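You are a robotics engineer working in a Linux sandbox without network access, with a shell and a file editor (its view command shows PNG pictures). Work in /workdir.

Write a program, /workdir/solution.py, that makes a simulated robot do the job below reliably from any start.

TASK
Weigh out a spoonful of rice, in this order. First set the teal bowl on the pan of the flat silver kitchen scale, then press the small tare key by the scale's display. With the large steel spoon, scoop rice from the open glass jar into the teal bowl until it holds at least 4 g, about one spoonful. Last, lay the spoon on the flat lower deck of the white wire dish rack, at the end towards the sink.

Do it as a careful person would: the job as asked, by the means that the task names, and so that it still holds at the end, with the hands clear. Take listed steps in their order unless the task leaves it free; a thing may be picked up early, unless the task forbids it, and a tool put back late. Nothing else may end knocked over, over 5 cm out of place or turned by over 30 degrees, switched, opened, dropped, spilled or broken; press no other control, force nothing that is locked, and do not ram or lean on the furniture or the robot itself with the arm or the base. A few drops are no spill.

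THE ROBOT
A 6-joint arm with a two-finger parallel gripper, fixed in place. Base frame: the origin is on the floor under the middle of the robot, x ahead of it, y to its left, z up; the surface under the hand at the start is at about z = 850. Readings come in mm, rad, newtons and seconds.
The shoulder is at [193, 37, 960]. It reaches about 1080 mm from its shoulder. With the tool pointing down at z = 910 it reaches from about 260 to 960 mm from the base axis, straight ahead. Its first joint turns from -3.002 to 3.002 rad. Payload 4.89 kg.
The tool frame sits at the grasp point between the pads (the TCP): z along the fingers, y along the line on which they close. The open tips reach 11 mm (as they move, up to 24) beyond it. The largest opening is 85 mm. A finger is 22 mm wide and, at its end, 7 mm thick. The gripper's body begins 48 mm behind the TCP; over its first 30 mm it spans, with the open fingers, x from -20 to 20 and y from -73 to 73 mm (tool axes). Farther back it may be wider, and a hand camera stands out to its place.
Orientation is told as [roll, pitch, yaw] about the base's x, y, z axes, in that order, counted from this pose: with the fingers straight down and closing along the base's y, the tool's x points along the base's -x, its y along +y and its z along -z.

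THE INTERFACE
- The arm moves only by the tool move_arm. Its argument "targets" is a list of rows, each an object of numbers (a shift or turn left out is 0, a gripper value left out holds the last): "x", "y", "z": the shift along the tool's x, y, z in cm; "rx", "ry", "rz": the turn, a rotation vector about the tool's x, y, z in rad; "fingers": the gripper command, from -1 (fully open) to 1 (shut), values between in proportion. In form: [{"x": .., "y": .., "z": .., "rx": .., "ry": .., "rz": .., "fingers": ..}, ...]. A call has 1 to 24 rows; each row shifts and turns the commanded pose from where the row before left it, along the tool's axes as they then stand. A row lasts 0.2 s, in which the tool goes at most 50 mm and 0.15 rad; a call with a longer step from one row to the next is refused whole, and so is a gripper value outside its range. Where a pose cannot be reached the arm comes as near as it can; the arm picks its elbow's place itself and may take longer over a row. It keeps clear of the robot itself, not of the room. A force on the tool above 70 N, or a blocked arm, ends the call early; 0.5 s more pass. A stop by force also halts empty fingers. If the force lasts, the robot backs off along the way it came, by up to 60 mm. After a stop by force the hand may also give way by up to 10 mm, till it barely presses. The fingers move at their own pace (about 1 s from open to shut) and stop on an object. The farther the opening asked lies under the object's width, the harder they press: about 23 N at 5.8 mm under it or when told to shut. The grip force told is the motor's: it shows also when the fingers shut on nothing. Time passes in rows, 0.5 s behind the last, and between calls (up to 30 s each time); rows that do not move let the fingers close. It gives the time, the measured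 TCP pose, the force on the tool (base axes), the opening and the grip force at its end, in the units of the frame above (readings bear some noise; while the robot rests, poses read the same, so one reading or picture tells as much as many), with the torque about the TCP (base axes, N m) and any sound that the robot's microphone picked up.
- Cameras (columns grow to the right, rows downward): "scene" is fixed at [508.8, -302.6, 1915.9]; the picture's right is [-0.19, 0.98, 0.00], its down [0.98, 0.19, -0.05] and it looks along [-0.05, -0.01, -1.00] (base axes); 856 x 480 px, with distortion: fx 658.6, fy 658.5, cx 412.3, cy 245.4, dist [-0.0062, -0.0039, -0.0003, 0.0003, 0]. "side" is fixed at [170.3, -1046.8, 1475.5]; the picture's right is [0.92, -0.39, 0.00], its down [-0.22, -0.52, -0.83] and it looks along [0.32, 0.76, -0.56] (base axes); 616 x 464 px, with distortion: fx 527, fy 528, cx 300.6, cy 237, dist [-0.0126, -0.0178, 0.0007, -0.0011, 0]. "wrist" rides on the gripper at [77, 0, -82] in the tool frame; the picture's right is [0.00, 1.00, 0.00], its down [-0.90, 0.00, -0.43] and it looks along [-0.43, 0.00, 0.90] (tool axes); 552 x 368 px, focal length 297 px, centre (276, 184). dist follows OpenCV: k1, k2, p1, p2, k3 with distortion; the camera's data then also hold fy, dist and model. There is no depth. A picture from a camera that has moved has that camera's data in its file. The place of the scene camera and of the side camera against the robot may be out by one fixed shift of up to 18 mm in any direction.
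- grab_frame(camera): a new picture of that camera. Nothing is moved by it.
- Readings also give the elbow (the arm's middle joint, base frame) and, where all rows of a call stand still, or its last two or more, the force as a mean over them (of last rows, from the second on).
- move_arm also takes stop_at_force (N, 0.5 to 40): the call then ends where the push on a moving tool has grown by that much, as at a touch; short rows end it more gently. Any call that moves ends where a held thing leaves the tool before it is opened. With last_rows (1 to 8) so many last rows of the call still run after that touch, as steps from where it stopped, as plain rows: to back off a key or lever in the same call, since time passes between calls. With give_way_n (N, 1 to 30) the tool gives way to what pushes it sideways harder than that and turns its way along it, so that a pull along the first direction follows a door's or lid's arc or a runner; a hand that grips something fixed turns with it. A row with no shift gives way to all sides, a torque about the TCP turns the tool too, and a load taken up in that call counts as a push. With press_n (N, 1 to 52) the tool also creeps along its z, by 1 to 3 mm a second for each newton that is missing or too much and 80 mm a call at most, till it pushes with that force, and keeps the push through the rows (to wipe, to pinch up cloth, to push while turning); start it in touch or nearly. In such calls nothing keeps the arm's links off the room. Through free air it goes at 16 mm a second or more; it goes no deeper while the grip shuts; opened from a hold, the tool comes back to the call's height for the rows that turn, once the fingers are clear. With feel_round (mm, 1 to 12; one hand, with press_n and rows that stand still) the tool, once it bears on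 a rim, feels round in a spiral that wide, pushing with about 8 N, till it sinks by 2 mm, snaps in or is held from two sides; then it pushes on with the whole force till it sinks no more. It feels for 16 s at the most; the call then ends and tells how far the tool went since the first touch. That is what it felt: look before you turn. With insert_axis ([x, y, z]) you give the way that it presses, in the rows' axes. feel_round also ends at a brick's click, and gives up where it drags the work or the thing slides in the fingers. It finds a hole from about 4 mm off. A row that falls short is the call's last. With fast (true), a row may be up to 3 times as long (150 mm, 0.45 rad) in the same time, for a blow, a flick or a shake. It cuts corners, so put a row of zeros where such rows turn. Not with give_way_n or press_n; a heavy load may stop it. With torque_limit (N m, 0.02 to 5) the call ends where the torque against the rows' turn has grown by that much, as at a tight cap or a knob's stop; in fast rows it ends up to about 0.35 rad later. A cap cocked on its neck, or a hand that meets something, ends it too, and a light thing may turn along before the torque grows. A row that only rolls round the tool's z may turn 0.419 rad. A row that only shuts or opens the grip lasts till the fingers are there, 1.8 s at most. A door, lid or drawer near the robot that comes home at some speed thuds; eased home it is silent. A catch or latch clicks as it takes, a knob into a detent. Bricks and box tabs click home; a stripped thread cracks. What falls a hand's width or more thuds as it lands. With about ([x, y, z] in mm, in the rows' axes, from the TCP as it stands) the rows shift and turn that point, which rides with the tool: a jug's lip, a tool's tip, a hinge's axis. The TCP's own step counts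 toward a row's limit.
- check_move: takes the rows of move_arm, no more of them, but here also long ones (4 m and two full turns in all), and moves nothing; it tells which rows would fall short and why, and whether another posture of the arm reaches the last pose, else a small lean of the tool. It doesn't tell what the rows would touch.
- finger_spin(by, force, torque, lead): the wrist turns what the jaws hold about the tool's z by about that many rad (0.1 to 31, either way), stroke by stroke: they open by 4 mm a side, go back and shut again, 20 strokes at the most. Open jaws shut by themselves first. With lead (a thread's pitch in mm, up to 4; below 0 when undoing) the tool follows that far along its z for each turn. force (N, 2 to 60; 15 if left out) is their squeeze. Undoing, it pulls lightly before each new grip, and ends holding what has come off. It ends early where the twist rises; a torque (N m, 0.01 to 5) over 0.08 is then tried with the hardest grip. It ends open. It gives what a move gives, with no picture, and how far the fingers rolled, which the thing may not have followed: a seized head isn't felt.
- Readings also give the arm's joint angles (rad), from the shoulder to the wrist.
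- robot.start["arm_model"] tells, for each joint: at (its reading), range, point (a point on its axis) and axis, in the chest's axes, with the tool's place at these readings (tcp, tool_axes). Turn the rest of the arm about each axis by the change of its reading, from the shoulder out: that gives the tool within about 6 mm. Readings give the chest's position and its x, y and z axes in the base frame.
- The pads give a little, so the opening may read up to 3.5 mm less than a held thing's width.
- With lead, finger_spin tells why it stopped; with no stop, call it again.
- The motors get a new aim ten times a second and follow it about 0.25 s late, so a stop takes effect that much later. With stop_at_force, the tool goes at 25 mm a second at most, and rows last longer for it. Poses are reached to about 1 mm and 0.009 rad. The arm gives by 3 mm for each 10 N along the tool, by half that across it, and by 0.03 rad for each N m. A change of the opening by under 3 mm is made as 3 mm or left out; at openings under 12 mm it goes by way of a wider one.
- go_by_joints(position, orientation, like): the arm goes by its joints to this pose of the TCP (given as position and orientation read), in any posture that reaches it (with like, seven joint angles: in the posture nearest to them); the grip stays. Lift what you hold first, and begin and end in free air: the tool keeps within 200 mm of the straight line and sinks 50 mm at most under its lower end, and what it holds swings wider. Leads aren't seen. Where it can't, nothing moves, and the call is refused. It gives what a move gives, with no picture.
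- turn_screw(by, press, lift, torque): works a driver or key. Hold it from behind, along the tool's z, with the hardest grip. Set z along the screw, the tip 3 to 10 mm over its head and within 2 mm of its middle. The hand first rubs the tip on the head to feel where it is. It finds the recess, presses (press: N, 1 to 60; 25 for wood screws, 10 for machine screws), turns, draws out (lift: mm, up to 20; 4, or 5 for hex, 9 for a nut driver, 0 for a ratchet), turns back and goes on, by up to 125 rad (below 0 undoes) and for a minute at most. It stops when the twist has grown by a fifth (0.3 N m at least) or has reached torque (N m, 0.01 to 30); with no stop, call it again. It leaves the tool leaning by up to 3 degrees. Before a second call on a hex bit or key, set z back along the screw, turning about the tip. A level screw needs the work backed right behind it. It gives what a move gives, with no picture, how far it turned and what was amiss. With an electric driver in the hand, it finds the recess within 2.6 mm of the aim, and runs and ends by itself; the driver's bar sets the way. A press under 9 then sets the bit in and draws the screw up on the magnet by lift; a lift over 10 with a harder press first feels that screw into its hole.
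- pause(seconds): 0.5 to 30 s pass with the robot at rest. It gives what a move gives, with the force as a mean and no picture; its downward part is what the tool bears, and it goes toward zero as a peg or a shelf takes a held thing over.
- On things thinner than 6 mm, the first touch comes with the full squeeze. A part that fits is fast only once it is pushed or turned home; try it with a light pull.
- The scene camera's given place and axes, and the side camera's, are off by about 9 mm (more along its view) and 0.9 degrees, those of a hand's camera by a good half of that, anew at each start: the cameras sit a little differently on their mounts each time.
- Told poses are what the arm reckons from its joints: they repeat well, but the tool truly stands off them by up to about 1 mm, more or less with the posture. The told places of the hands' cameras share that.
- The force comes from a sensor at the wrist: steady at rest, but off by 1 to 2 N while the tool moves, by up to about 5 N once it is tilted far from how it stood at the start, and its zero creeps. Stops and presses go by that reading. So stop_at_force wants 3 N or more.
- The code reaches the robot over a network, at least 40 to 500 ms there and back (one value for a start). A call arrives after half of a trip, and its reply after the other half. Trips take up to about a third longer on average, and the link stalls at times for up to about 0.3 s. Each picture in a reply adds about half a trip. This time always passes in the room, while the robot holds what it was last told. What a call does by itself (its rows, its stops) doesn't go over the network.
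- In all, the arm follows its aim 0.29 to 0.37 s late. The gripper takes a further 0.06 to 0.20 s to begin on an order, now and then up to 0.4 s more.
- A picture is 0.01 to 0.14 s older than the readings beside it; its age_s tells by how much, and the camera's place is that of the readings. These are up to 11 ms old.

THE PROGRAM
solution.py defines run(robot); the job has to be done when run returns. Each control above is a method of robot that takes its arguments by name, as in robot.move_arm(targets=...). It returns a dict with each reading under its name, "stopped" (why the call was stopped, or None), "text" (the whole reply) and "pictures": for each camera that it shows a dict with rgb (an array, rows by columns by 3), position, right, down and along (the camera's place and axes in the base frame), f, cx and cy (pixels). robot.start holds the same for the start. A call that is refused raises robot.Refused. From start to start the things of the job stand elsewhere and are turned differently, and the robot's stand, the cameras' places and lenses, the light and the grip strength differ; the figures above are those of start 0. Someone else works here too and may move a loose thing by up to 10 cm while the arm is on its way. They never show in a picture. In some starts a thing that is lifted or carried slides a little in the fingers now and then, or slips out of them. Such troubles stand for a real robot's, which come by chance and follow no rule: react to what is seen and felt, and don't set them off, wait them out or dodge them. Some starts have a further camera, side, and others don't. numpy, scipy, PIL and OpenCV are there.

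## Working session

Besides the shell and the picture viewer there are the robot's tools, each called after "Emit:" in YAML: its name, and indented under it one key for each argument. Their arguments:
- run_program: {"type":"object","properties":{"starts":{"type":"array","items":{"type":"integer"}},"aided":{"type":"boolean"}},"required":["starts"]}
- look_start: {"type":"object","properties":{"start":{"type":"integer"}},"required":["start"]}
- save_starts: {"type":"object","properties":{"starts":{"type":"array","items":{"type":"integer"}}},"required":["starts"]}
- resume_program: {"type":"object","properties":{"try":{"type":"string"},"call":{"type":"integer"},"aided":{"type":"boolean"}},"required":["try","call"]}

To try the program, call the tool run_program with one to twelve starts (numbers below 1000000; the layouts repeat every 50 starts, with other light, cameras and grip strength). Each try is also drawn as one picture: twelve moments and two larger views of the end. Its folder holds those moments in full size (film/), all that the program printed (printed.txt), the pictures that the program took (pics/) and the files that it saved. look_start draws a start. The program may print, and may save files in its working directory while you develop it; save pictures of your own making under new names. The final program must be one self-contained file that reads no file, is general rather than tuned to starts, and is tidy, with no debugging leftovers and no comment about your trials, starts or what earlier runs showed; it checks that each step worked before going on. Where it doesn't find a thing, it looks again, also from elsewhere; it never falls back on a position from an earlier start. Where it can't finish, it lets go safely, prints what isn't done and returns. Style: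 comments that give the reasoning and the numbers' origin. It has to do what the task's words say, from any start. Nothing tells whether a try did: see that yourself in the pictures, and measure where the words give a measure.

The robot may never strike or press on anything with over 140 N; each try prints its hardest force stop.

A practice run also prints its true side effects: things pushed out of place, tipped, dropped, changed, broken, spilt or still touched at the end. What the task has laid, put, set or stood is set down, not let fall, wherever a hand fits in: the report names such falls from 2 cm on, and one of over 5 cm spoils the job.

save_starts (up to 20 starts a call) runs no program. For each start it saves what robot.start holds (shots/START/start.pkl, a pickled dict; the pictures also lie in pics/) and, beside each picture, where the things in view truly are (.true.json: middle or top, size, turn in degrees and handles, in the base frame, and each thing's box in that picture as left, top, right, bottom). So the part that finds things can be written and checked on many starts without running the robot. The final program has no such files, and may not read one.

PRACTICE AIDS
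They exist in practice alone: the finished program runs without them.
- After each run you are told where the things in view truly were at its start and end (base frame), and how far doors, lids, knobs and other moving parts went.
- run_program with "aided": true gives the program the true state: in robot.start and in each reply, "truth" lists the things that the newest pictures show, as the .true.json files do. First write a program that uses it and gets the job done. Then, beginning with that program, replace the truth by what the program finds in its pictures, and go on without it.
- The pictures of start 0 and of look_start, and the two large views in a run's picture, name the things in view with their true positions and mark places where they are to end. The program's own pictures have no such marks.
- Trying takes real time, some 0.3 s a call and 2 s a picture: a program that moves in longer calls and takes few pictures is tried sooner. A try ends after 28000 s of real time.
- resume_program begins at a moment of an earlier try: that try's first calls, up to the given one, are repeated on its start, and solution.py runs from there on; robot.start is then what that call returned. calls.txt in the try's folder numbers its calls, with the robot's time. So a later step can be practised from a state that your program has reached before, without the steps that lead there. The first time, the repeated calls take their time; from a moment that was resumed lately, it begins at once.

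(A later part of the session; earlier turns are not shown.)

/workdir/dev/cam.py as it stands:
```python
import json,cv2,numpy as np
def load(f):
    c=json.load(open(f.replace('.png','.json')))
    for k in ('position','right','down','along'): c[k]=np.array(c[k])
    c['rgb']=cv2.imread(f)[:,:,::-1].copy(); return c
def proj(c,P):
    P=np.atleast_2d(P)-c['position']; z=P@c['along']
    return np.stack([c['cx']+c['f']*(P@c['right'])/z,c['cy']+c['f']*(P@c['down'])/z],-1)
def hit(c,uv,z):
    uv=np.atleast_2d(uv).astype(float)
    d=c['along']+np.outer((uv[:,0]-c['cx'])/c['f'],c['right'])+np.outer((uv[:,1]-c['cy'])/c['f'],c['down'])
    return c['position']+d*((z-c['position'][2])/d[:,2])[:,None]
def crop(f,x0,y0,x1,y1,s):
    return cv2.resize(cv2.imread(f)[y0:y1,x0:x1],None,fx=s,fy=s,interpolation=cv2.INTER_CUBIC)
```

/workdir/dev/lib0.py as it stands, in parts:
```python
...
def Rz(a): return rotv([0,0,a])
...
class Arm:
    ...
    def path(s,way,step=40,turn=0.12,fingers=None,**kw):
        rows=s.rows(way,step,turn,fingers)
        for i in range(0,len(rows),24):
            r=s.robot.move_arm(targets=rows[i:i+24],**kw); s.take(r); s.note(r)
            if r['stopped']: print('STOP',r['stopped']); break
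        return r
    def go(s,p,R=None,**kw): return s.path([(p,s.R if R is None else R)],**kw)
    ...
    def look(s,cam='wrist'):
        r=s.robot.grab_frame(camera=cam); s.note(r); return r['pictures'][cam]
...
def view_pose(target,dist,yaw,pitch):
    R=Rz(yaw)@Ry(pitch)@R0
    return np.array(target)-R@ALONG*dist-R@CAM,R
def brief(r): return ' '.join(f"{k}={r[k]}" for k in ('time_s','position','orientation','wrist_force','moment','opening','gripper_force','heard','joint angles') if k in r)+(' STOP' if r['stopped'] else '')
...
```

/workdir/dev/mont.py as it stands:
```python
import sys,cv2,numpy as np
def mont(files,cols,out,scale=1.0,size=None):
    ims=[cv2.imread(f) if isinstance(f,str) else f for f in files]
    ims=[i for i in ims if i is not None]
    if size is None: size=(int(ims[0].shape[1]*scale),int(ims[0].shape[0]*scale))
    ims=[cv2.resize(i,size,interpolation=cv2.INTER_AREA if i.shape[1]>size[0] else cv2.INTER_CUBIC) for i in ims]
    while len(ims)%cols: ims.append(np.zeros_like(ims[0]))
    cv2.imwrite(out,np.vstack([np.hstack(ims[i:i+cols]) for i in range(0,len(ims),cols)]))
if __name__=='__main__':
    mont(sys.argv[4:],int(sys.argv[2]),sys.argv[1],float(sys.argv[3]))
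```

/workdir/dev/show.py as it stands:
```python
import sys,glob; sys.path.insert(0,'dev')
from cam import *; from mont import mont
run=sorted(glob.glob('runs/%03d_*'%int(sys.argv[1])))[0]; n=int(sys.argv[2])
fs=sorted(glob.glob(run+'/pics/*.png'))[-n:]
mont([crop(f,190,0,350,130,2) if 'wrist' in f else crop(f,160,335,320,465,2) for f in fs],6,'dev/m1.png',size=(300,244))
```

```bash
cd /workdir; head -32 runs/010_start0/printed.txt; python3 dev/show.py 10 12
```

```text
5 1005 70 hand tip 5.9,1004.9,70.0 | spoon x -30.4 z 1093.0 tilt 70 [1003.0, 1183.0] | jar 0.0 0 [850.0, 998.0] F -0.4 -0.2
5 935 70 hand tip 5.1,934.6,70.0 | spoon x -30.4 z 1022.0 tilt 70 [933.0, 1112.0] | jar 0.0 0 [850.0, 998.0] F -0.8 0.1
14 920 62 hand tip 13.4,920.6,62.1 | spoon x -31.8 z 1004.0 tilt 59 [922.0, 1087.0] | jar 0.0 0 [850.0, 998.0] F 1.5 0.6
30 912 59 hand tip 28.8,911.5,59.2 | spoon x -21.9 z 992.0 tilt 58 [910.0, 1073.0] | jar 0.0 0 [850.0, 998.0] F -1.3 1.2
38 918 53 hand tip 39.7,919.2,52.9 | spoon x -22.6 z 991.0 tilt 55 [911.0, 1070.0] | jar 0.0 0 [850.0, 998.0] F 0.8 1.1
38 932 48 hand tip 37.6,931.4,48.4 | spoon x -30.4 z 998.0 tilt 51 [923.0, 1073.0] | jar -2.1 1 [850.0, 1000.0] F 2.3 1.1
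36 946 43 hand tip 36.6,945.7,42.7 | spoon x -36.1 z 1007.0 tilt 43 [940.0, 1074.0] | jar 0.0 0 [850.0, 998.0] F 1.6 0.3
28 958 40 hand tip 27.6,957.4,40.3 | spoon x -47.4 z 1016.0 tilt 40 [952.0, 1079.0] | jar 0.0 0 [850.0, 998.0] F 0.4 -0.9
27 970 32 hand tip 26.7,970.5,32.1 | spoon x -55.2 z 1018.0 tilt 32 [965.0, 1070.0] | jar 0.0 0 [850.0, 998.0] F 1.0 -1.2
27 980 24 hand tip 27.4,980.3,23.5 | spoon x -60.8 z 1015.0 tilt 23 [974.0, 1055.0] | jar 0.0 0 [850.0, 998.0] F 0.2 -1.4
27 992 12 hand tip 26.5,992.0,12.3 | spoon x -67.2 z 1009.0 tilt 12 [986.0, 1031.0] | jar 0.0 0 [850.0, 998.0] F 1.1 -1.0
27 1007 -3 hand tip 26.9,1007.4,-3.2 | spoon x -67.2 z 999.0 tilt 4 [989.0, 1009.0] | jar 0.0 0 [850.0, 998.0] F 0.6 -3.1
retip [ 92.7   0.2 142.2] 0.888
5 1005 70 hand tip 5.8,1005.2,70.0 | spoon x -29.7 z 1093.0 tilt 70 [1003.0, 1183.0] | jar 0.0 0 [850.0, 998.0] F -0.4 -0.3
5 935 70 hand tip 3.9,934.6,70.1 | spoon x -31.8 z 1023.0 tilt 70 [933.0, 1113.0] | jar 0.0 0 [850.0, 998.0] F -0.0 0.6
14 920 62 hand tip 13.3,920.3,62.1 | spoon x -31.1 z 1004.0 tilt 60 [921.0, 1087.0] | jar 0.0 0 [850.0, 998.0] F 0.5 0.0
30 912 59 hand tip 29.4,912.2,59.1 | spoon x -21.2 z 993.0 tilt 58 [911.0, 1074.0] | jar 0.0 0 [850.0, 998.0] F -1.2 0.3
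38 918 53 hand tip 38.9,918.7,53.1 | spoon x -23.3 z 991.0 tilt 56 [911.0, 1071.0] | jar 0.0 0 [850.0, 998.0] F 0.4 0.8
38 932 48 hand tip 38.9,931.6,48.1 | spoon x -28.3 z 998.0 tilt 51 [923.0, 1073.0] | jar -0.7 1 [850.0, 999.0] F 1.5 0.3
36 946 43 hand tip 35.2,945.6,42.9 | spoon x -36.8 z 1007.0 tilt 43 [940.0, 1074.0] | jar 0.0 0 [850.0, 998.0] F 1.1 -0.2
28 958 40 hand tip 26.9,957.1,40.5 | spoon x -47.4 z 1016.0 tilt 41 [952.0, 1080.0] | jar 0.0 0 [850.0, 998.0] F 0.8 -1.1
27 970 32 hand tip 27.8,970.1,31.8 | spoon x -53.7 z 1017.0 tilt 32 [964.0, 1070.0] | jar 0.0 0 [850.0, 998.0] F 0.9 -1.1
27 980 24 hand tip 27.1,980.8,23.5 | spoon x -61.5 z 1016.0 tilt 24 [974.0, 1057.0] | jar 0.0 0 [850.0, 998.0] F 1.0 -0.8
27 992 12 hand tip 27.0,992.0,12.3 | spoon x -66.5 z 1009.0 tilt 12 [985.0, 1033.0] | jar 0.0 0 [850.0, 998.0] F 1.3 -1.6
27 1007 -3 hand tip 27.0,1006.7,-3.0 | spoon x -67.2 z 999.0 tilt 3 [990.0, 1008.0] | jar 0.0 0 [850.0, 998.0] F 1.2 -2.6
retip [ 93.6   0.2 141.8] 0.883
0 1005 75 hand tip 1.5,1005.0,74.8 | spoon x -26.2 z 1096.0 tilt 75 [1004.0, 1188.0] | jar 0.0 0 [850.0, 998.0] F -0.9 0.0
-8 930 78 hand tip -9.3,930.4,78.3 | spoon x -31.8 z 1023.0 tilt 78 [929.0, 1116.0] | jar 0.0 0 [850.0, 998.0] F -0.6 0.6
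-2 912 76 hand tip -1.7,912.1,76.0 | spoon x -27.6 z 1003.0 tilt 76 [911.0, 1096.0] | jar 0.0 0 [850.0, 998.0] F -0.9 1.3
15 908 67 hand tip 15.3,908.5,67.3 | spoon x -27.6 z 994.0 tilt 70 [904.0, 1084.0] | jar -0.7 0 [850.0, 999.0] F 1.5 2.3
30 912 59 hand tip 30.4,912.6,58.5 | spoon x -28.3 z 989.0 tilt 65 [901.0, 1076.0] | jar -2.1 2 [850.0, 1001.0] F 0.9 1.6
38 920 53 hand tip 37.6,919.4,52.9 | spoon x -31.8 z 987.0 tilt 63 [901.0, 1073.0] | jar -5.0 4 [849.0, 1003.0] F 1.1 1.4
```

View /workdir/dev/m1.png

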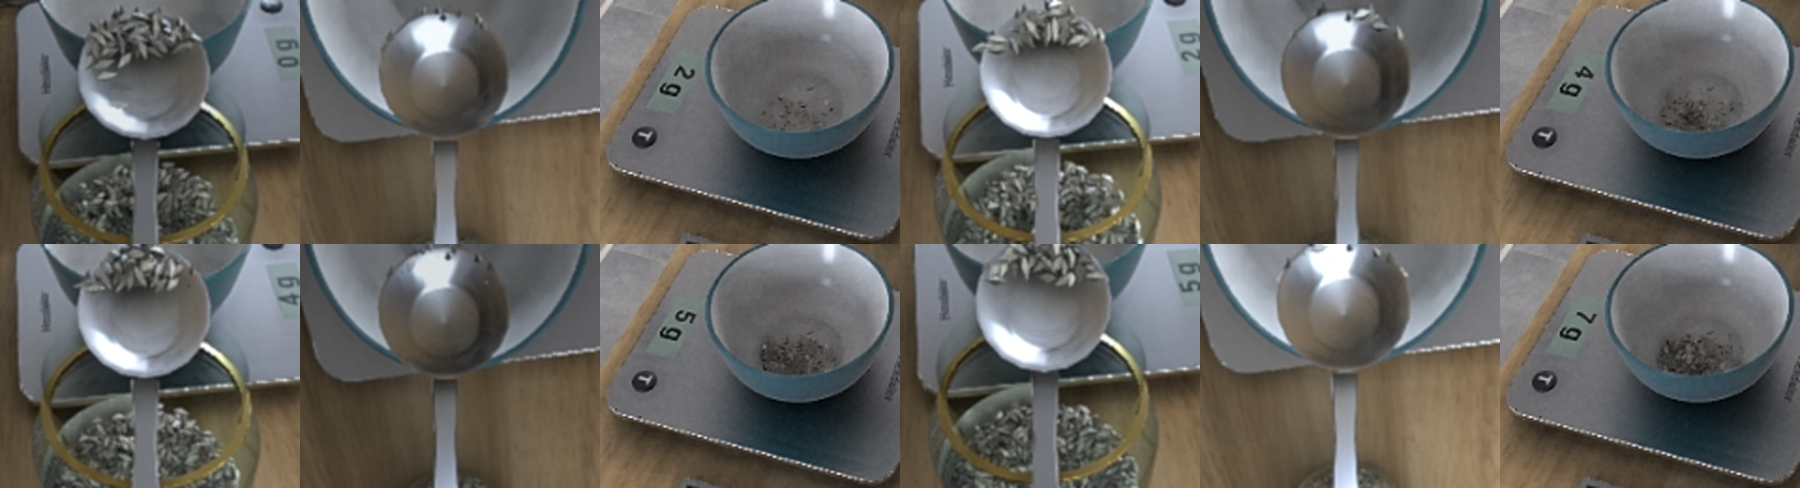

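```bash
cd /workdir; cp solution.py dev/exp_scoop.py; cat > solution.py <<'E'
import sys,os,time
sys.path.insert(0,'/workdir/dev')
from lib0 import *
def run(robot):
    t0=time.time()
    a=Arm(robot); T=a.truth
    pan=np.array(T['kitchen scale pan']['top']); pan[2]=0
    yaw=np.radians(T['kitchen scale pan']['yaw']+90)
    V=Rz(yaw)@[1,0,0]; U=Rz(yaw)@[0,1,0]
    K=lambda u,v,z: pan+U*u+V*v+Z*z
    a.go([a.p[0],a.p[1],1200])
    data=[]
    for tg,d,y,pt in [(K(40,-30,850),370,0,0.35),(K(290,-30,850),370,0,0.35),(K(540,-30,850),370,0,0.35),
                      (K(450,-50,850),380,1.4,-0.1),(K(170,-40,850),380,1.4,0.1),(K(248,260,900),440,0,-0.1),(K(100,-40,850),380,-1.4,-0.1),(K(330,-50,850),380,-1.4,0.1),
                      (K(248,300,1200),620,0,-0.95)]:
        p,R=view_pose(tg,d,yaw+y,pt)
        r=a.go(p,R,step=48,turn=0.145)
        print(np.round(p-a.p,1),brief(r),round(time.time()-t0))
        c=a.look(); data.append((c,a.p,a.R,dict(T)))
    pickle.dump((robot.start,data),open('data.pkl','wb'))
    print(robot.check_move(targets=[dict(z=5.0)]))
    print(robot.check_move(targets=[dict(z=5.0),dict(x=40.0),dict(z=30.)]))
E
```

```text
(no output)
```

Emit:
run_program:
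  starts: [0,1,2,3]
  aided: true

```text
start 0: the program ran to its end; ended at 22 s after 21 calls; force stops 0; side effects: none; picture: runs/011_start0/film.png
truly, at the start (base frame, mm): bowl middle [608.0, -102.0, 880.0], turned -50.0 degrees; kitchen scale pan top [317.0, -572.0, 868.0], turned -129.0 degrees; kitchen scale tare button middle [202.0, -549.0, 869.0], slid to -0.0 (shut 0.0, open 2.0); spoon middle [417.0, -266.0, 853.0], turned 67.0 degrees; rice jar middle [458.0, -431.0, 924.0], turned 37.0 degrees; dish rack top [703.0, -566.0, 901.0], turned -129.0 degrees; kitchen scale middle [303.0, -561.0, 859.0], turned -129.0 degrees
truly, at the end (base frame, mm): bowl middle [608.0, -102.0, 880.0], turned -50.0 degrees; kitchen scale pan top [317.0, -572.0, 868.0], turned -129.0 degrees; kitchen scale tare button middle [202.0, -549.0, 869.0], slid to -0.0 (shut 0.0, open 2.0); spoon middle [417.0, -266.0, 853.0], turned 67.0 degrees; rice jar middle [458.0, -431.0, 924.0], turned 37.0 degrees; dish rack top [703.0, -566.0, 901.0], turned -129.0 degrees
truly, parts that move: kitchen scale tare button slides from 0 (shut) to 2 (open) mm: -0 at the start, -0 to -0 on the way, -0 at the end; hob power key slides from 0 (shut) to 2 (open) mm: -0 at the start, -0 to -0 on the way, -0 at the end; back ring key slides from 0 (shut) to 2 (open) mm: -0 at the start, -0 to -0 on the way, -0 at the end; front ring key slides from 0 (shut) to 2 (open) mm: -0 at the start, -0 to -0 on the way, -0 at the end; tap spout turns from -28 (shut) to 28 (open) degrees: 0 at the start, 0 to 0 on the way, 0 at the end
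.8 0.8 0.8] time_s=22.1 position=[317.7, -254.9, 1322.9] orientation=[0.005, -0.953, -0.687] wrist_force=[1.2, -1.5, 0.5] moment=[0.07, 0.19, 0.06] opening=85.1 gripper_force=0.0 joint angles=[-1.829, -0.895, 0.0, 1.967, 1.597, 0.733, -0.906] 28
{'stopped': None, 'text': 'every row is in reach', 'every row is in reach': '', 'truth': [{'name': 'bowl', 'centre': [608.0, -102.0, 880.0], 'size': [136.0, 133.0, 59.0], 'yaw': -50.0, 'tilt': 0, 'foot_top_z': [850.0, 909.0]}, {'name': 'kitchen scale pan', 'top': [317.0, -572.0, 868.0], 'size': [146.0, 140.0], 'yaw': -129.0}, {'name': 'kitchen scale tare button', 'centre': [202.0, -549.0, 869.0], 'handles': [[202.0, -549.0, 871.0]], 'moves': 'slides', 'axis': [0.0, 0.0, -1.0], 'now': -0.0, 'shut_open': [0.0, 2.0]}, {'name': 'spoon', 'centre': [417.0, -266.0, 853.0], 'size': [189.0, 39.0, 6.0], 'yaw': 67.0, 'tilt': 0, 'foot_top_z': [850.0, 856.0]}, {'name': 'rice jar', 'centre': [458.0, -431.0, 924.0], 'size': [90.0, 90.0, 148.0], 'yaw': 37.0, 'tilt': 0, 'foot_top_z': [850.0, 998.0]}, {'name': 'dish rack', 'top': [703.0, -566.0, 901.0], 'size': [170.0, 220.0], 'yaw': -129.0}], 'pictures': {}}
{'stopped': None, 'text': "would fall short: row 2, 3 (row 2: the arm can't take that pose from this posture; short by 270.0 mm and 0.0 rad; no clear posture reaches the last pose from here; it does with the tool turned by [-0.122, 0.105, -0.209] rad about the base axes)", 'would fall short': "row 2, 3 (row 2: the arm can't take that pose from this posture; short by 270.0 mm and 0.0 rad; no clear posture reaches the last pose from here; it does with the tool turned by [-0.122, 0.105, -0.209] rad about the base axes)", 'truth': [{'name': 'bowl', 'centre': [608.0, -102.0, 880.0], 'size': [136.0, 133.0, 59.0], 'yaw': -50.0, 'tilt': 0, 'foot_top_z':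 [850.0, 909.0]}, {'name': 'kitchen scale pan', 'top': [317.0, -572.0, 868.0], 'size': [146.0, 140.0], 'yaw': -129.0}, {'name': 'kitchen scale tare button', 'centre': [202.0, -549.0, 869.0], 'handles': [[202.0, -549.0, 871.0]], 'moves': 'slides', 'axis': [0.0, 0.0, -1.0], 'now': -0.0, 'shut_open': [0.0, 2.0]}, {'name': 'spoon', 'centre': [417.0, -266.0, 853.0], 'size': [189.0, 39.0, 6.0], 'yaw': 67.0, 'tilt': 0, 'foot_top_z': [850.0, 856.0]}, {'name': 'rice jar', 'centre': [458.0, -431.0, 924.0], 'size': [90.0, 90.0, 148.0], 'yaw': 37.0, 'tilt': 0, 'foot_top_z': [850.0, 998.0]}, {'name': 'dish rack', 'top': [703.0, -566.0, 901.0], 'size': [170.0, 220.0], 'yaw': -129.0}], 'pictures': {}}

start 1: the program ran to its end; ended at 27 s after 21 calls; force stops 0; side effects: none; picture: runs/011_start1/film.png
truly, at the start (base frame, mm): bowl middle [646.0, -97.0, 880.0], turned 64.0 degrees; kitchen scale pan top [228.0, -562.0, 868.0], turned -138.0 degrees; kitchen scale tare button middle [117.0, -522.0, 869.0], slid to -0.0 (shut 0.0, open 2.0); spoon middle [450.0, -267.0, 853.0], turned -173.0 degrees; rice jar middle [417.0, -466.0, 924.0], turned -44.0 degrees; dish rack top [610.0, -612.0, 901.0], turned -138.0 degrees; kitchen scale middle [216.0, -548.0, 859.0], turned -138.0 degrees; hob power key middle [111.0, -653.0, 856.0], slid to -0.0 (shut 0.0, open 2.0); back ring key middle [70.0, -690.0, 856.0], slid to -0.0 (shut 0.0, open 2.0); front ring key middle [29.0, -727.0, 856.0], slid to -0.0 (shut 0.0, open 2.0)
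truly, at the end (base frame, mm): bowl middle [646.0, -97.0, 880.0], turned 64.0 degrees; kitchen scale pan top [228.0, -562.0, 868.0], turned -138.0 degrees; kitchen scale tare button middle [117.0, -522.0, 869.0], slid to -0.0 (shut 0.0, open 2.0); spoon middle [450.0, -267.0, 853.0], turned -173.0 degrees; rice jar middle [417.0, -466.0, 924.0], turned -44.0 degrees; dish rack top [610.0, -612.0, 901.0], turned -138.0 degrees
truly, parts that move: kitchen scale tare button slides from 0 (shut) to 2 (open) mm: -0 at the start, -0 to -0 on the way, -0 at the end; hob power key slides from 0 (shut) to 2 (open) mm: -0 at the start, -0 to -0 on the way, -0 at the end; back ring key slides from 0 (shut) to 2 (open) mm: -0 at the start, -0 to -0 on the way, -0 at the end; front ring key slides from 0 (shut) to 2 (open) mm: -0 at the start, -0 to -0 on the way, -0 at the end; hob minus key slides from 0 (shut) to 2 (open) mm: -0 at the start, -0 to -0 on the way, -0 at the end; tap spout turns from -28 (shut) to 28 (open) degrees: 0 at the start, 0 to 0 on the way, 0 at the end
5 0.5] time_s=26.5 position=[278.9, -250.8, 1323.2] orientation=[0.012, -0.95, -0.848] wrist_force=[-2.5, -1.5, -3.2] moment=[-0.17, -0.42, 0.33] opening=85.3 gripper_force=0.1 joint angles=[-2.288, -1.025, 0.0, 1.845, 0.981, 0.632, -1.365] 32
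{'stopped': None, 'text': 'every row is in reach', 'every row is in reach': '', 'truth': [{'name': 'bowl', 'centre': [646.0, -97.0, 880.0], 'size': [136.0, 133.0, 59.0], 'yaw': 64.0, 'tilt': 0, 'foot_top_z': [850.0, 909.0]}, {'name': 'kitchen scale pan', 'top': [228.0, -562.0, 868.0], 'size': [146.0, 140.0], 'yaw': -138.0}, {'name': 'kitchen scale tare button', 'centre': [117.0, -522.0, 869.0], 'handles': [[117.0, -522.0, 871.0]], 'moves': 'slides', 'axis': [0.0, 0.0, -1.0], 'now': -0.0, 'shut_open': [0.0, 2.0]}, {'name': 'spoon', 'centre': [450.0, -267.0, 853.0], 'size': [189.0, 39.0, 6.0], 'yaw': -173.0, 'tilt': 0, 'foot_top_z': [850.0, 856.0]}, {'name': 'rice jar', 'centre': [417.0, -466.0, 924.0], 'size': [90.0, 90.0, 148.0], 'yaw': -44.0, 'tilt': 0, 'foot_top_z': [850.0, 998.0]}, {'name': 'dish rack', 'top': [610.0, -612.0, 901.0], 'size': [170.0, 220.0], 'yaw': -138.0}], 'pictures': {}}
{'stopped': None, 'text': "would fall short: row 2, 3 (row 2: the arm can't take that pose from this posture; short by 327.0 mm and 0.0 rad; no clear posture reaches the last pose from here; it does with the tool turned by [-0.105, 0.122, -0.209] rad about the base axes)", 'would fall short': "row 2, 3 (row 2: the arm can't take that pose from this posture; short by 327.0 mm and 0.0 rad; no clear posture reaches the last pose from here; it does with the tool turned by [-0.105, 0.122, -0.209] rad about the base axes)", 'truth': [{'name': 'bowl', 'centre': [646.0, -97.0, 880.0], 'size': [136.0, 133.0, 59.0], 'yaw': 64.0, 'tilt': 0, 'foot_top_z': [850.0, 909.0]}, {'name': 'kitchen scale pan', 'top': [228.0, -562.0, 868.0], 'size': [146.0, 140.0], 'yaw': -138.0}, {'name': 'kitchen scale tare button', 'centre': [117.0, -522.0, 869.0], 'handles': [[117.0, -522.0, 871.0]], 'moves': 'slides',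 'axis': [0.0, 0.0, -1.0], 'now': -0.0, 'shut_open': [0.0, 2.0]}, {'name': 'spoon', 'centre': [450.0, -267.0, 853.0], 'size': [189.0, 39.0, 6.0], 'yaw': -173.0, 'tilt': 0, 'foot_top_z': [850.0, 856.0]}, {'name': 'rice jar', 'centre': [417.0, -466.0, 924.0], 'size': [90.0, 90.0, 148.0], 'yaw': -44.0, 'tilt': 0, 'foot_top_z': [850.0, 998.0]}, {'name': 'dish rack', 'top': [610.0, -612.0, 901.0], 'size': [170.0, 220.0], 'yaw': -138.0}], 'pictures': {}}

start 2: the program ran to its end; ended at 30 s after 21 calls; force stops 0; side effects: none; picture: runs/011_start2/film.png
truly, at the start (base frame, mm): bowl middle [642.0, -41.0, 880.0], turned -151.0 degrees; kitchen scale pan top [311.0, -533.0, 868.0], turned -130.0 degrees; kitchen scale tare button middle [196.0, -508.0, 869.0], slid to -0.0 (shut 0.0, open 2.0); spoon middle [475.0, -230.0, 853.0], turned 168.0 degrees; rice jar middle [460.0, -456.0, 924.0], turned -38.0 degrees; dish rack top [697.0, -535.0, 901.0], turned -130.0 degrees; lid middle [582.0, -356.0, 858.0], turned 140.0 degrees
truly, at the end (base frame, mm): bowl middle [642.0, -41.0, 880.0], turned -151.0 degrees; kitchen scale pan top [311.0, -533.0, 868.0], turned -130.0 degrees; kitchen scale tare button middle [196.0, -508.0, 869.0], slid to -0.0 (shut 0.0, open 2.0); spoon middle [475.0, -230.0, 853.0], turned 168.0 degrees; rice jar middle [460.0, -456.0, 924.0], turned -38.0 degrees; dish rack top [697.0, -535.0, 901.0], turned -130.0 degrees
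truly, parts that move: kitchen scale tare button slides from 0 (shut) to 2 (open) mm: -0 at the start, -0 to -0 on the way, -0 at the end; hob power key slides from 0 (shut) to 2 (open) mm: -0 at the start, -0 to -0 on the way, -0 at the end; back ring key slides from 0 (shut) to 2 (open) mm: -0 at the start, -0 to -0 on the way, -0 at the end; front ring key slides from 0 (shut) to 2 (open) mm: -0 at the start, -0 to -0 on the way, -0 at the end; tap spout turns from -28 (shut) to 28 (open) degrees: 0 at the start, 0 to 0 on the way, 0 at the end
 0.9] time_s=29.1 position=[317.1, -215.3, 1322.8] orientation=[0.004, -0.957, -0.704] wrist_force=[-2.1, 0.0, 0.1] moment=[-0.05, -0.21, 0.23] opening=85.3 gripper_force=0.0 joint angles=[-2.032, -1.028, 0.0, 1.902, 1.197, 0.653, -1.171] 34
{'stopped': None, 'text': 'every row is in reach', 'every row is in reach': '', 'truth': [{'name': 'bowl', 'centre': [642.0, -41.0, 880.0], 'size': [136.0, 133.0, 59.0], 'yaw': -151.0, 'tilt': 0, 'foot_top_z': [850.0, 909.0]}, {'name': 'kitchen scale pan', 'top': [311.0, -533.0, 868.0], 'size': [146.0, 140.0], 'yaw': -130.0}, {'name': 'kitchen scale tare button', 'centre': [196.0, -508.0, 869.0], 'handles': [[196.0, -508.0, 871.0]], 'moves': 'slides', 'axis': [0.0, 0.0, -1.0], 'now': -0.0, 'shut_open': [0.0, 2.0]}, {'name': 'spoon', 'centre': [475.0, -230.0, 853.0], 'size': [189.0, 39.0, 6.0], 'yaw': 168.0, 'tilt': 0, 'foot_top_z': [850.0, 856.0]}, {'name': 'rice jar', 'centre': [460.0, -456.0, 924.0], 'size': [90.0, 90.0, 148.0], 'yaw': -38.0, 'tilt': 0, 'foot_top_z': [850.0, 998.0]}, {'name': 'dish rack', 'top': [697.0, -535.0, 901.0], 'size': [170.0, 220.0], 'yaw': -130.0}], 'pictures': {}}
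{'stopped': None, 'text': "would fall short: row 2, 3 (row 2: the arm can't take that pose from this posture; short by 321.0 mm and 0.0 rad; no clear posture reaches the last pose from here; it does with the tool turned by [-0.122, 0.105, -0.209] rad about the base axes)", 'would fall short': "row 2, 3 (row 2: the arm can't take that pose from this posture; short by 321.0 mm and 0.0 rad; no clear posture reaches the last pose from here; it does with the tool turned by [-0.122, 0.105, -0.209] rad about the base axes)", 'truth': [{'name': 'bowl', 'centre': [642.0, -41.0, 880.0], 'size': [136.0, 133.0, 59.0], 'yaw': -151.0, 'tilt': 0, 'foot_top_z': [850.0, 909.0]}, {'name': 'kitchen scale pan', 'top': [311.0, -533.0, 868.0], 'size': [146.0, 140.0], 'yaw': -130.0}, {'name': 'kitchen scale tare button', 'centre': [196.0, -508.0, 869.0], 'handles': [[196.0, -508.0, 871.0]], 'moves': 'slides', 'axis': [0.0, 0.0, -1.0], 'now': -0.0, 'shut_open': [0.0, 2.0]}, {'name': 'spoon', 'centre': [475.0, -230.0, 853.0], 'size': [189.0, 39.0, 6.0], 'yaw': 168.0, 'tilt': 0, 'foot_top_z': [850.0, 856.0]}, {'name': 'rice jar', 'centre': [460.0, -456.0, 924.0], 'size': [90.0, 90.0, 148.0], 'yaw': -38.0, 'tilt': 0, 'foot_top_z': [850.0, 998.0]}, {'name': 'dish rack', 'top': [697.0, -535.0, 901.0], 'size': [170.0, 220.0], 'yaw': -130.0}], 'pictures': {}}

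start 3: the program ran to its end; ended at 24 s after 21 calls; force stops 0; side effects: none; picture: runs/011_start3/film.png
truly, at the start (base frame, mm): bowl middle [730.0, -63.0, 880.0], turned 76.0 degrees; kitchen scale pan top [340.0, -555.0, 868.0], turned -131.0 degrees; kitchen scale tare button middle [226.0, -528.0, 869.0], slid to -0.0 (shut 0.0, open 2.0); spoon middle [487.0, -260.0, 853.0], turned 39.0 degrees; rice jar middle [508.0, -422.0, 924.0], turned 46.0 degrees; dish rack top [726.0, -564.0, 901.0], turned -131.0 degrees; kitchen scale middle [327.0, -544.0, 859.0], turned -131.0 degrees; hob power key middle [233.0, -659.0, 856.0], slid to -0.0 (shut 0.0, open 2.0); back ring key middle [197.0, -700.0, 856.0], slid to -0.0 (shut 0.0, open 2.0)
truly, at the end (base frame, mm): bowl middle [730.0, -63.0, 880.0], turned 76.0 degrees; kitchen scale pan top [340.0, -555.0, 868.0], turned -131.0 degrees; kitchen scale tare button middle [226.0, -528.0, 869.0], slid to -0.0 (shut 0.0, open 2.0); spoon middle [487.0, -260.0, 853.0], turned 39.0 degrees; rice jar middle [508.0, -422.0, 924.0], turned 46.0 degrees; dish rack top [726.0, -564.0, 901.0], turned -131.0 degrees
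truly, parts that move: kitchen scale tare button slides from 0 (shut) to 2 (open) mm: -0 at the start, -0 to -0 on the way, -0 at the end; hob power key slides from 0 (shut) to 2 (open) mm: -0 at the start, -0 to -0 on the way, -0 at the end; back ring key slides from 0 (shut) to 2 (open) mm: -0 at the start, -0 to -0 on the way, -0 at the end; front ring key slides from 0 (shut) to 2 (open) mm: -0 at the start, -0 to -0 on the way, -0 at the end; hob minus key slides from 0 (shut) to 2 (open) mm: -0 at the start, -0 to -0 on the way, -0 at the end; tap spout turns from -28 (shut) to 28 (open) degrees: 0 at the start, 0 to 0 on the way, 0 at the end

[-0.8  0.2 -0.7] time_s=23.2 position=[353.4, -237.6, 1324.4] orientation=[-0.007, -0.953, -0.703] wrist_force=[1.2, 0.2, 1.1] moment=[0.02, 0.17, -0.06] opening=85.2 gripper_force=0.0 joint angles=[-1.484, -0.829, 0.0, 2.016, 1.976, 0.965, -0.52] 29
{'stopped': None, 'text': 'every row is in reach', 'every row is in reach': '', 'truth': [{'name': 'bowl', 'centre': [730.0, -63.0, 880.0], 'size': [136.0, 133.0, 59.0], 'yaw': 76.0, 'tilt': 0, 'foot_top_z': [850.0, 909.0]}, {'name': 'kitchen scale pan', 'top': [340.0, -555.0, 868.0], 'size': [146.0, 140.0], 'yaw': -131.0}, {'name': 'kitchen scale tare button', 'centre': [226.0, -528.0, 869.0], 'handles': [[226.0, -528.0, 871.0]], 'moves': 'slides', 'axis': [0.0, 0.0, -1.0], 'now': -0.0, 'shut_open': [0.0, 2.0]}, {'name': 'spoon', 'centre': [487.0, -260.0, 853.0], 'size': [189.0, 39.0, 6.0], 'yaw': 39.0, 'tilt': 0, 'foot_top_z': [850.0, 856.0]}, {'name': 'rice jar', 'centre': [508.0, -422.0, 924.0], 'size': [90.0, 90.0, 148.0], 'yaw': 46.0, 'tilt': 0, 'foot_top_z': [850.0, 998.0]}, {'name': 'dish rack', 'top': [726.0, -564.0, 901.0], 'size': [170.0, 220.0], 'yaw': -131.0}], 'pictures':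 {}}
{'stopped': None, 'text': "would fall short: row 2, 3 (row 2: the arm can't take that pose from this posture; short by 248.0 mm and 0.0 rad; no clear posture reaches the last pose from here; it does with the tool turned by [0.035, 0.209, -0.157] rad about the base axes)", 'would fall short': "row 2, 3 (row 2: the arm can't take that pose from this posture; short by 248.0 mm and 0.0 rad; no clear posture reaches the last pose from here; it does with the tool turned by [0.035, 0.209, -0.157] rad about the base axes)", 'truth': [{'name': 'bowl', 'centre': [730.0, -63.0, 880.0], 'size': [136.0, 133.0, 59.0], 'yaw': 76.0, 'tilt': 0, 'foot_top_z': [850.0, 909.0]}, {'name': 'kitchen scale pan', 'top': [340.0, -555.0, 868.0], 'size': [146.0, 140.0], 'yaw': -131.0}, {'name': 'kitchen scale tare button', 'centre': [226.0, -528.0, 869.0], 'handles': [[226.0, -528.0, 871.0]], 'moves': 'slides', 'axis': [0.0, 0.0, -1.0], 'now': -0.0, 'shut_open': [0.0, 2.0]}, {'name': 'spoon', 'centre': [487.0, -260.0, 853.0], 'size': [189.0, 39.0, 6.0], 'yaw': 39.0, 'tilt': 0, 'foot_top_z': [850.0, 856.0]}, {'name': 'rice jar', 'centre': [508.0, -422.0, 924.0], 'size': [90.0, 90.0, 148.0], 'yaw': 46.0, 'tilt': 0, 'foot_top_z': [850.0, 998.0]}, {'name': 'dish rack', 'top': [726.0, -564.0, 901.0], 'size': [170.0, 220.0], 'yaw': -131.0}], 'pictures': {}}
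```

```bash
cd /workdir; ls runs; cat runs/011_start0/printed.txt | cut -c1-900; python3 dev/mont.py dev/m3.png 3 1.1 $(ls runs/011_start0/pics/*wrist.png | tail -n 9)
```

```text
002_start0
003_start0
004_start0
005_start0
006_start0
007_start0
008_start0
009_start0
010_start0
011_start0
011_start1
011_start2
011_start3
[ 0.1 -0.1  0.3] time_s=3.2 position=[326.0, -527.8, 1114.6] orientation=[0.0, 0.349, -0.681] wrist_force=[0.4, 0.7, -1.4] moment=[-0.02, 0.07, 0.03] opening=85.1 gripper_force=0.0 joint angles=[-1.255, 0.403, 0.0, 1.117, 1.223, 1.758, -0.546] 3
[-0.1 -0.5 -0.1] time_s=5.2 position=[483.5, -333.1, 1115.0] orientation=[-0.004, 0.349, -0.681] wrist_force=[0.1, 0.1, -0.8] moment=[0.03, -0.01, -0.03] opening=85.1 gripper_force=0.2 joint angles=[-0.885, 0.288, 0.0, 1.262, 1.208, 1.644, -0.192] 6
[ 0.1 -0.5 -1.4] time_s=7.2 position=[640.6, -138.8, 1116.3] orientation=[-0.002, 0.347, -0.679] wrist_force=[0.3, -0.1, -1.1] moment=[0.06, 0.05, -0.02] opening=85.1 gripper_force=0.1 joint angles=[-0.489, 0.422, 0.0, 1.073, 1.152, 1.506, 0.18] 9
[0.5 0.3 0.5] time_s=10.3 position=[476.6, -264.9, 1100.6] orientation=[0.004, -0.107, 0.719] wrist_force=[-0.5, 0.2, 0.1] moment=[-0.04, -0.06, -0.01] opening=85.1 gripper_force=0.0 joint angles=[-0.895, -0.049, 0.0, 1.728, 1.67, 1.464, -1.616] 13
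[ 1.2 -0.3 -0.8] time_s=12.0 position=[346.6, -453.9, 1119.2] orientation=[0.005, 0.098, 0.716] wrist_force=[-0.4, -0.4, -0.7] moment=[0.04, -0.06, -0.01] opening=85.1 gripper_force=0.1 joint angles=[-1.216, 0.063, 0.0, 1.576, 1.67, 1.665, -1.932] 15
[-1.2 -1.3  1.3] time_s=14.7 position=[565.1, -451.5, 1201.2] orientation=[-0.009, -0.101, -0.68] wrist_force=[0.3, -0.1, 0.0] moment=[0.0, 0.03, -0.01] opening=85.1 gripper_force=0.2 joint angles=[-0.935, 0.374, 0.0, 1.002, 1.475, 1.553, -0.253] 19
[0.2 0.8 0.5] time_s=17.5 position=[403.3, -372.1, 1100.6] orientation=[0.003, -0.092, -2.078] wrist_force=[-0.1, -0.1, -0.4] moment=[0.01, -0.01, 0.02] opening=85.1 gripper_force=0.1 joint angles=[-1.056, -0.019, 0.0, 1.714, 1.745, 1.648, 1.021] 22
[-0.4 -0.6  0.1] time_s=19.0 position=[515.5, -231.2, 1118.3] orientation=[-0.003, 0.091, -2.078] wrist_force=[-0.2, 0.5, 0.2] moment=[-0.07, -0.01, -0.01] opening=85.1 gripper_force=0.0 joint angles=[-0.778, 0.005, 0.0, 1.623, 1.6, 1.484, 1.3] 24
[0.8 0.8 0.8] time_s=22.1 position=[317.7, -254.9, 1322.9] orientation=[0.005, -0.953, -0.687] wrist_force=[1.2, -1.5, 0.5] moment=[0.07, 0.19, 0.06] opening=85.1 gripper_force=0.0 joint angles=[-1.829, -0.895, 0.0, 1.967, 1.597, 0.733, -0.906] 28
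{'stopped': None, 'text': 'every row is in reach', 'every row is in reach': '', 'truth': [{'name': 'bowl', 'centre': [608.0, -102.0, 880.0], 'size': [136.0, 133.0, 59.0], 'yaw': -50.0, 'tilt': 0, 'foot_top_z': [850.0, 909.0]}, {'name': 'kitchen scale pan', 'top': [317.0, -572.0, 868.0], 'size': [146.0, 140.0], 'yaw': -129.0}, {'name': 'kitchen scale tare button', 'centre': [202.0, -549.0, 869.0], 'handles': [[202.0, -549.0, 871.0]], 'moves': 'slides', 'axis': [0.0, 0.0, -1.0], 'now': -0.0, 'shut_open': [0.0, 2.0]}, {'name': 'spoon', 'centre': [417.0, -266.0, 853.0], 'size': [189.0, 39.0, 6.0], 'yaw': 67.0, 'tilt': 0, 'foot_top_z': [850.0, 856.0]}, {'name': 'rice jar', 'centre': [458.0, -431.0, 924.0], 'size': [90.0, 90.0, 148.0], 'yaw': 37.0, 'tilt': 0, 'foot_top_z': [850.0, 998.0]}, {'name': 'dish rack', 'top': [703.0, -566.0, 901.0], 'size': [170.0, 220.0], 'yaw': -129.0}], 'pictures':
{'stopped': None, 'text': "would fall short: row 2, 3 (row 2: the arm can't take that pose from this posture; short by 270.0 mm and 0.0 rad; no clear posture reaches the last pose from here; it does with the tool turned by [-0.122, 0.105, -0.209] rad about the base axes)", 'would fall short': "row 2, 3 (row 2: the arm can't take that pose from this posture; short by 270.0 mm and 0.0 rad; no clear posture reaches the last pose from here; it does with the tool turned by [-0.122, 0.105, -0.209] rad about the base axes)", 'truth': [{'name': 'bowl', 'centre': [608.0, -102.0, 880.0], 'size': [136.0, 133.0, 59.0], 'yaw': -50.0, 'tilt': 0, 'foot_top_z': [850.0, 909.0]}, {'name': 'kitchen scale pan', 'top': [317.0, -572.0, 868.0], 'size': [146.0, 140.0], 'yaw': -129.0}, {'name': 'kitchen scale tare button', 'centre': [202.0, -549.0, 869.0], 'handles': [[202.0, -549.0, 871.0]], 'moves': 'slides',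 
```

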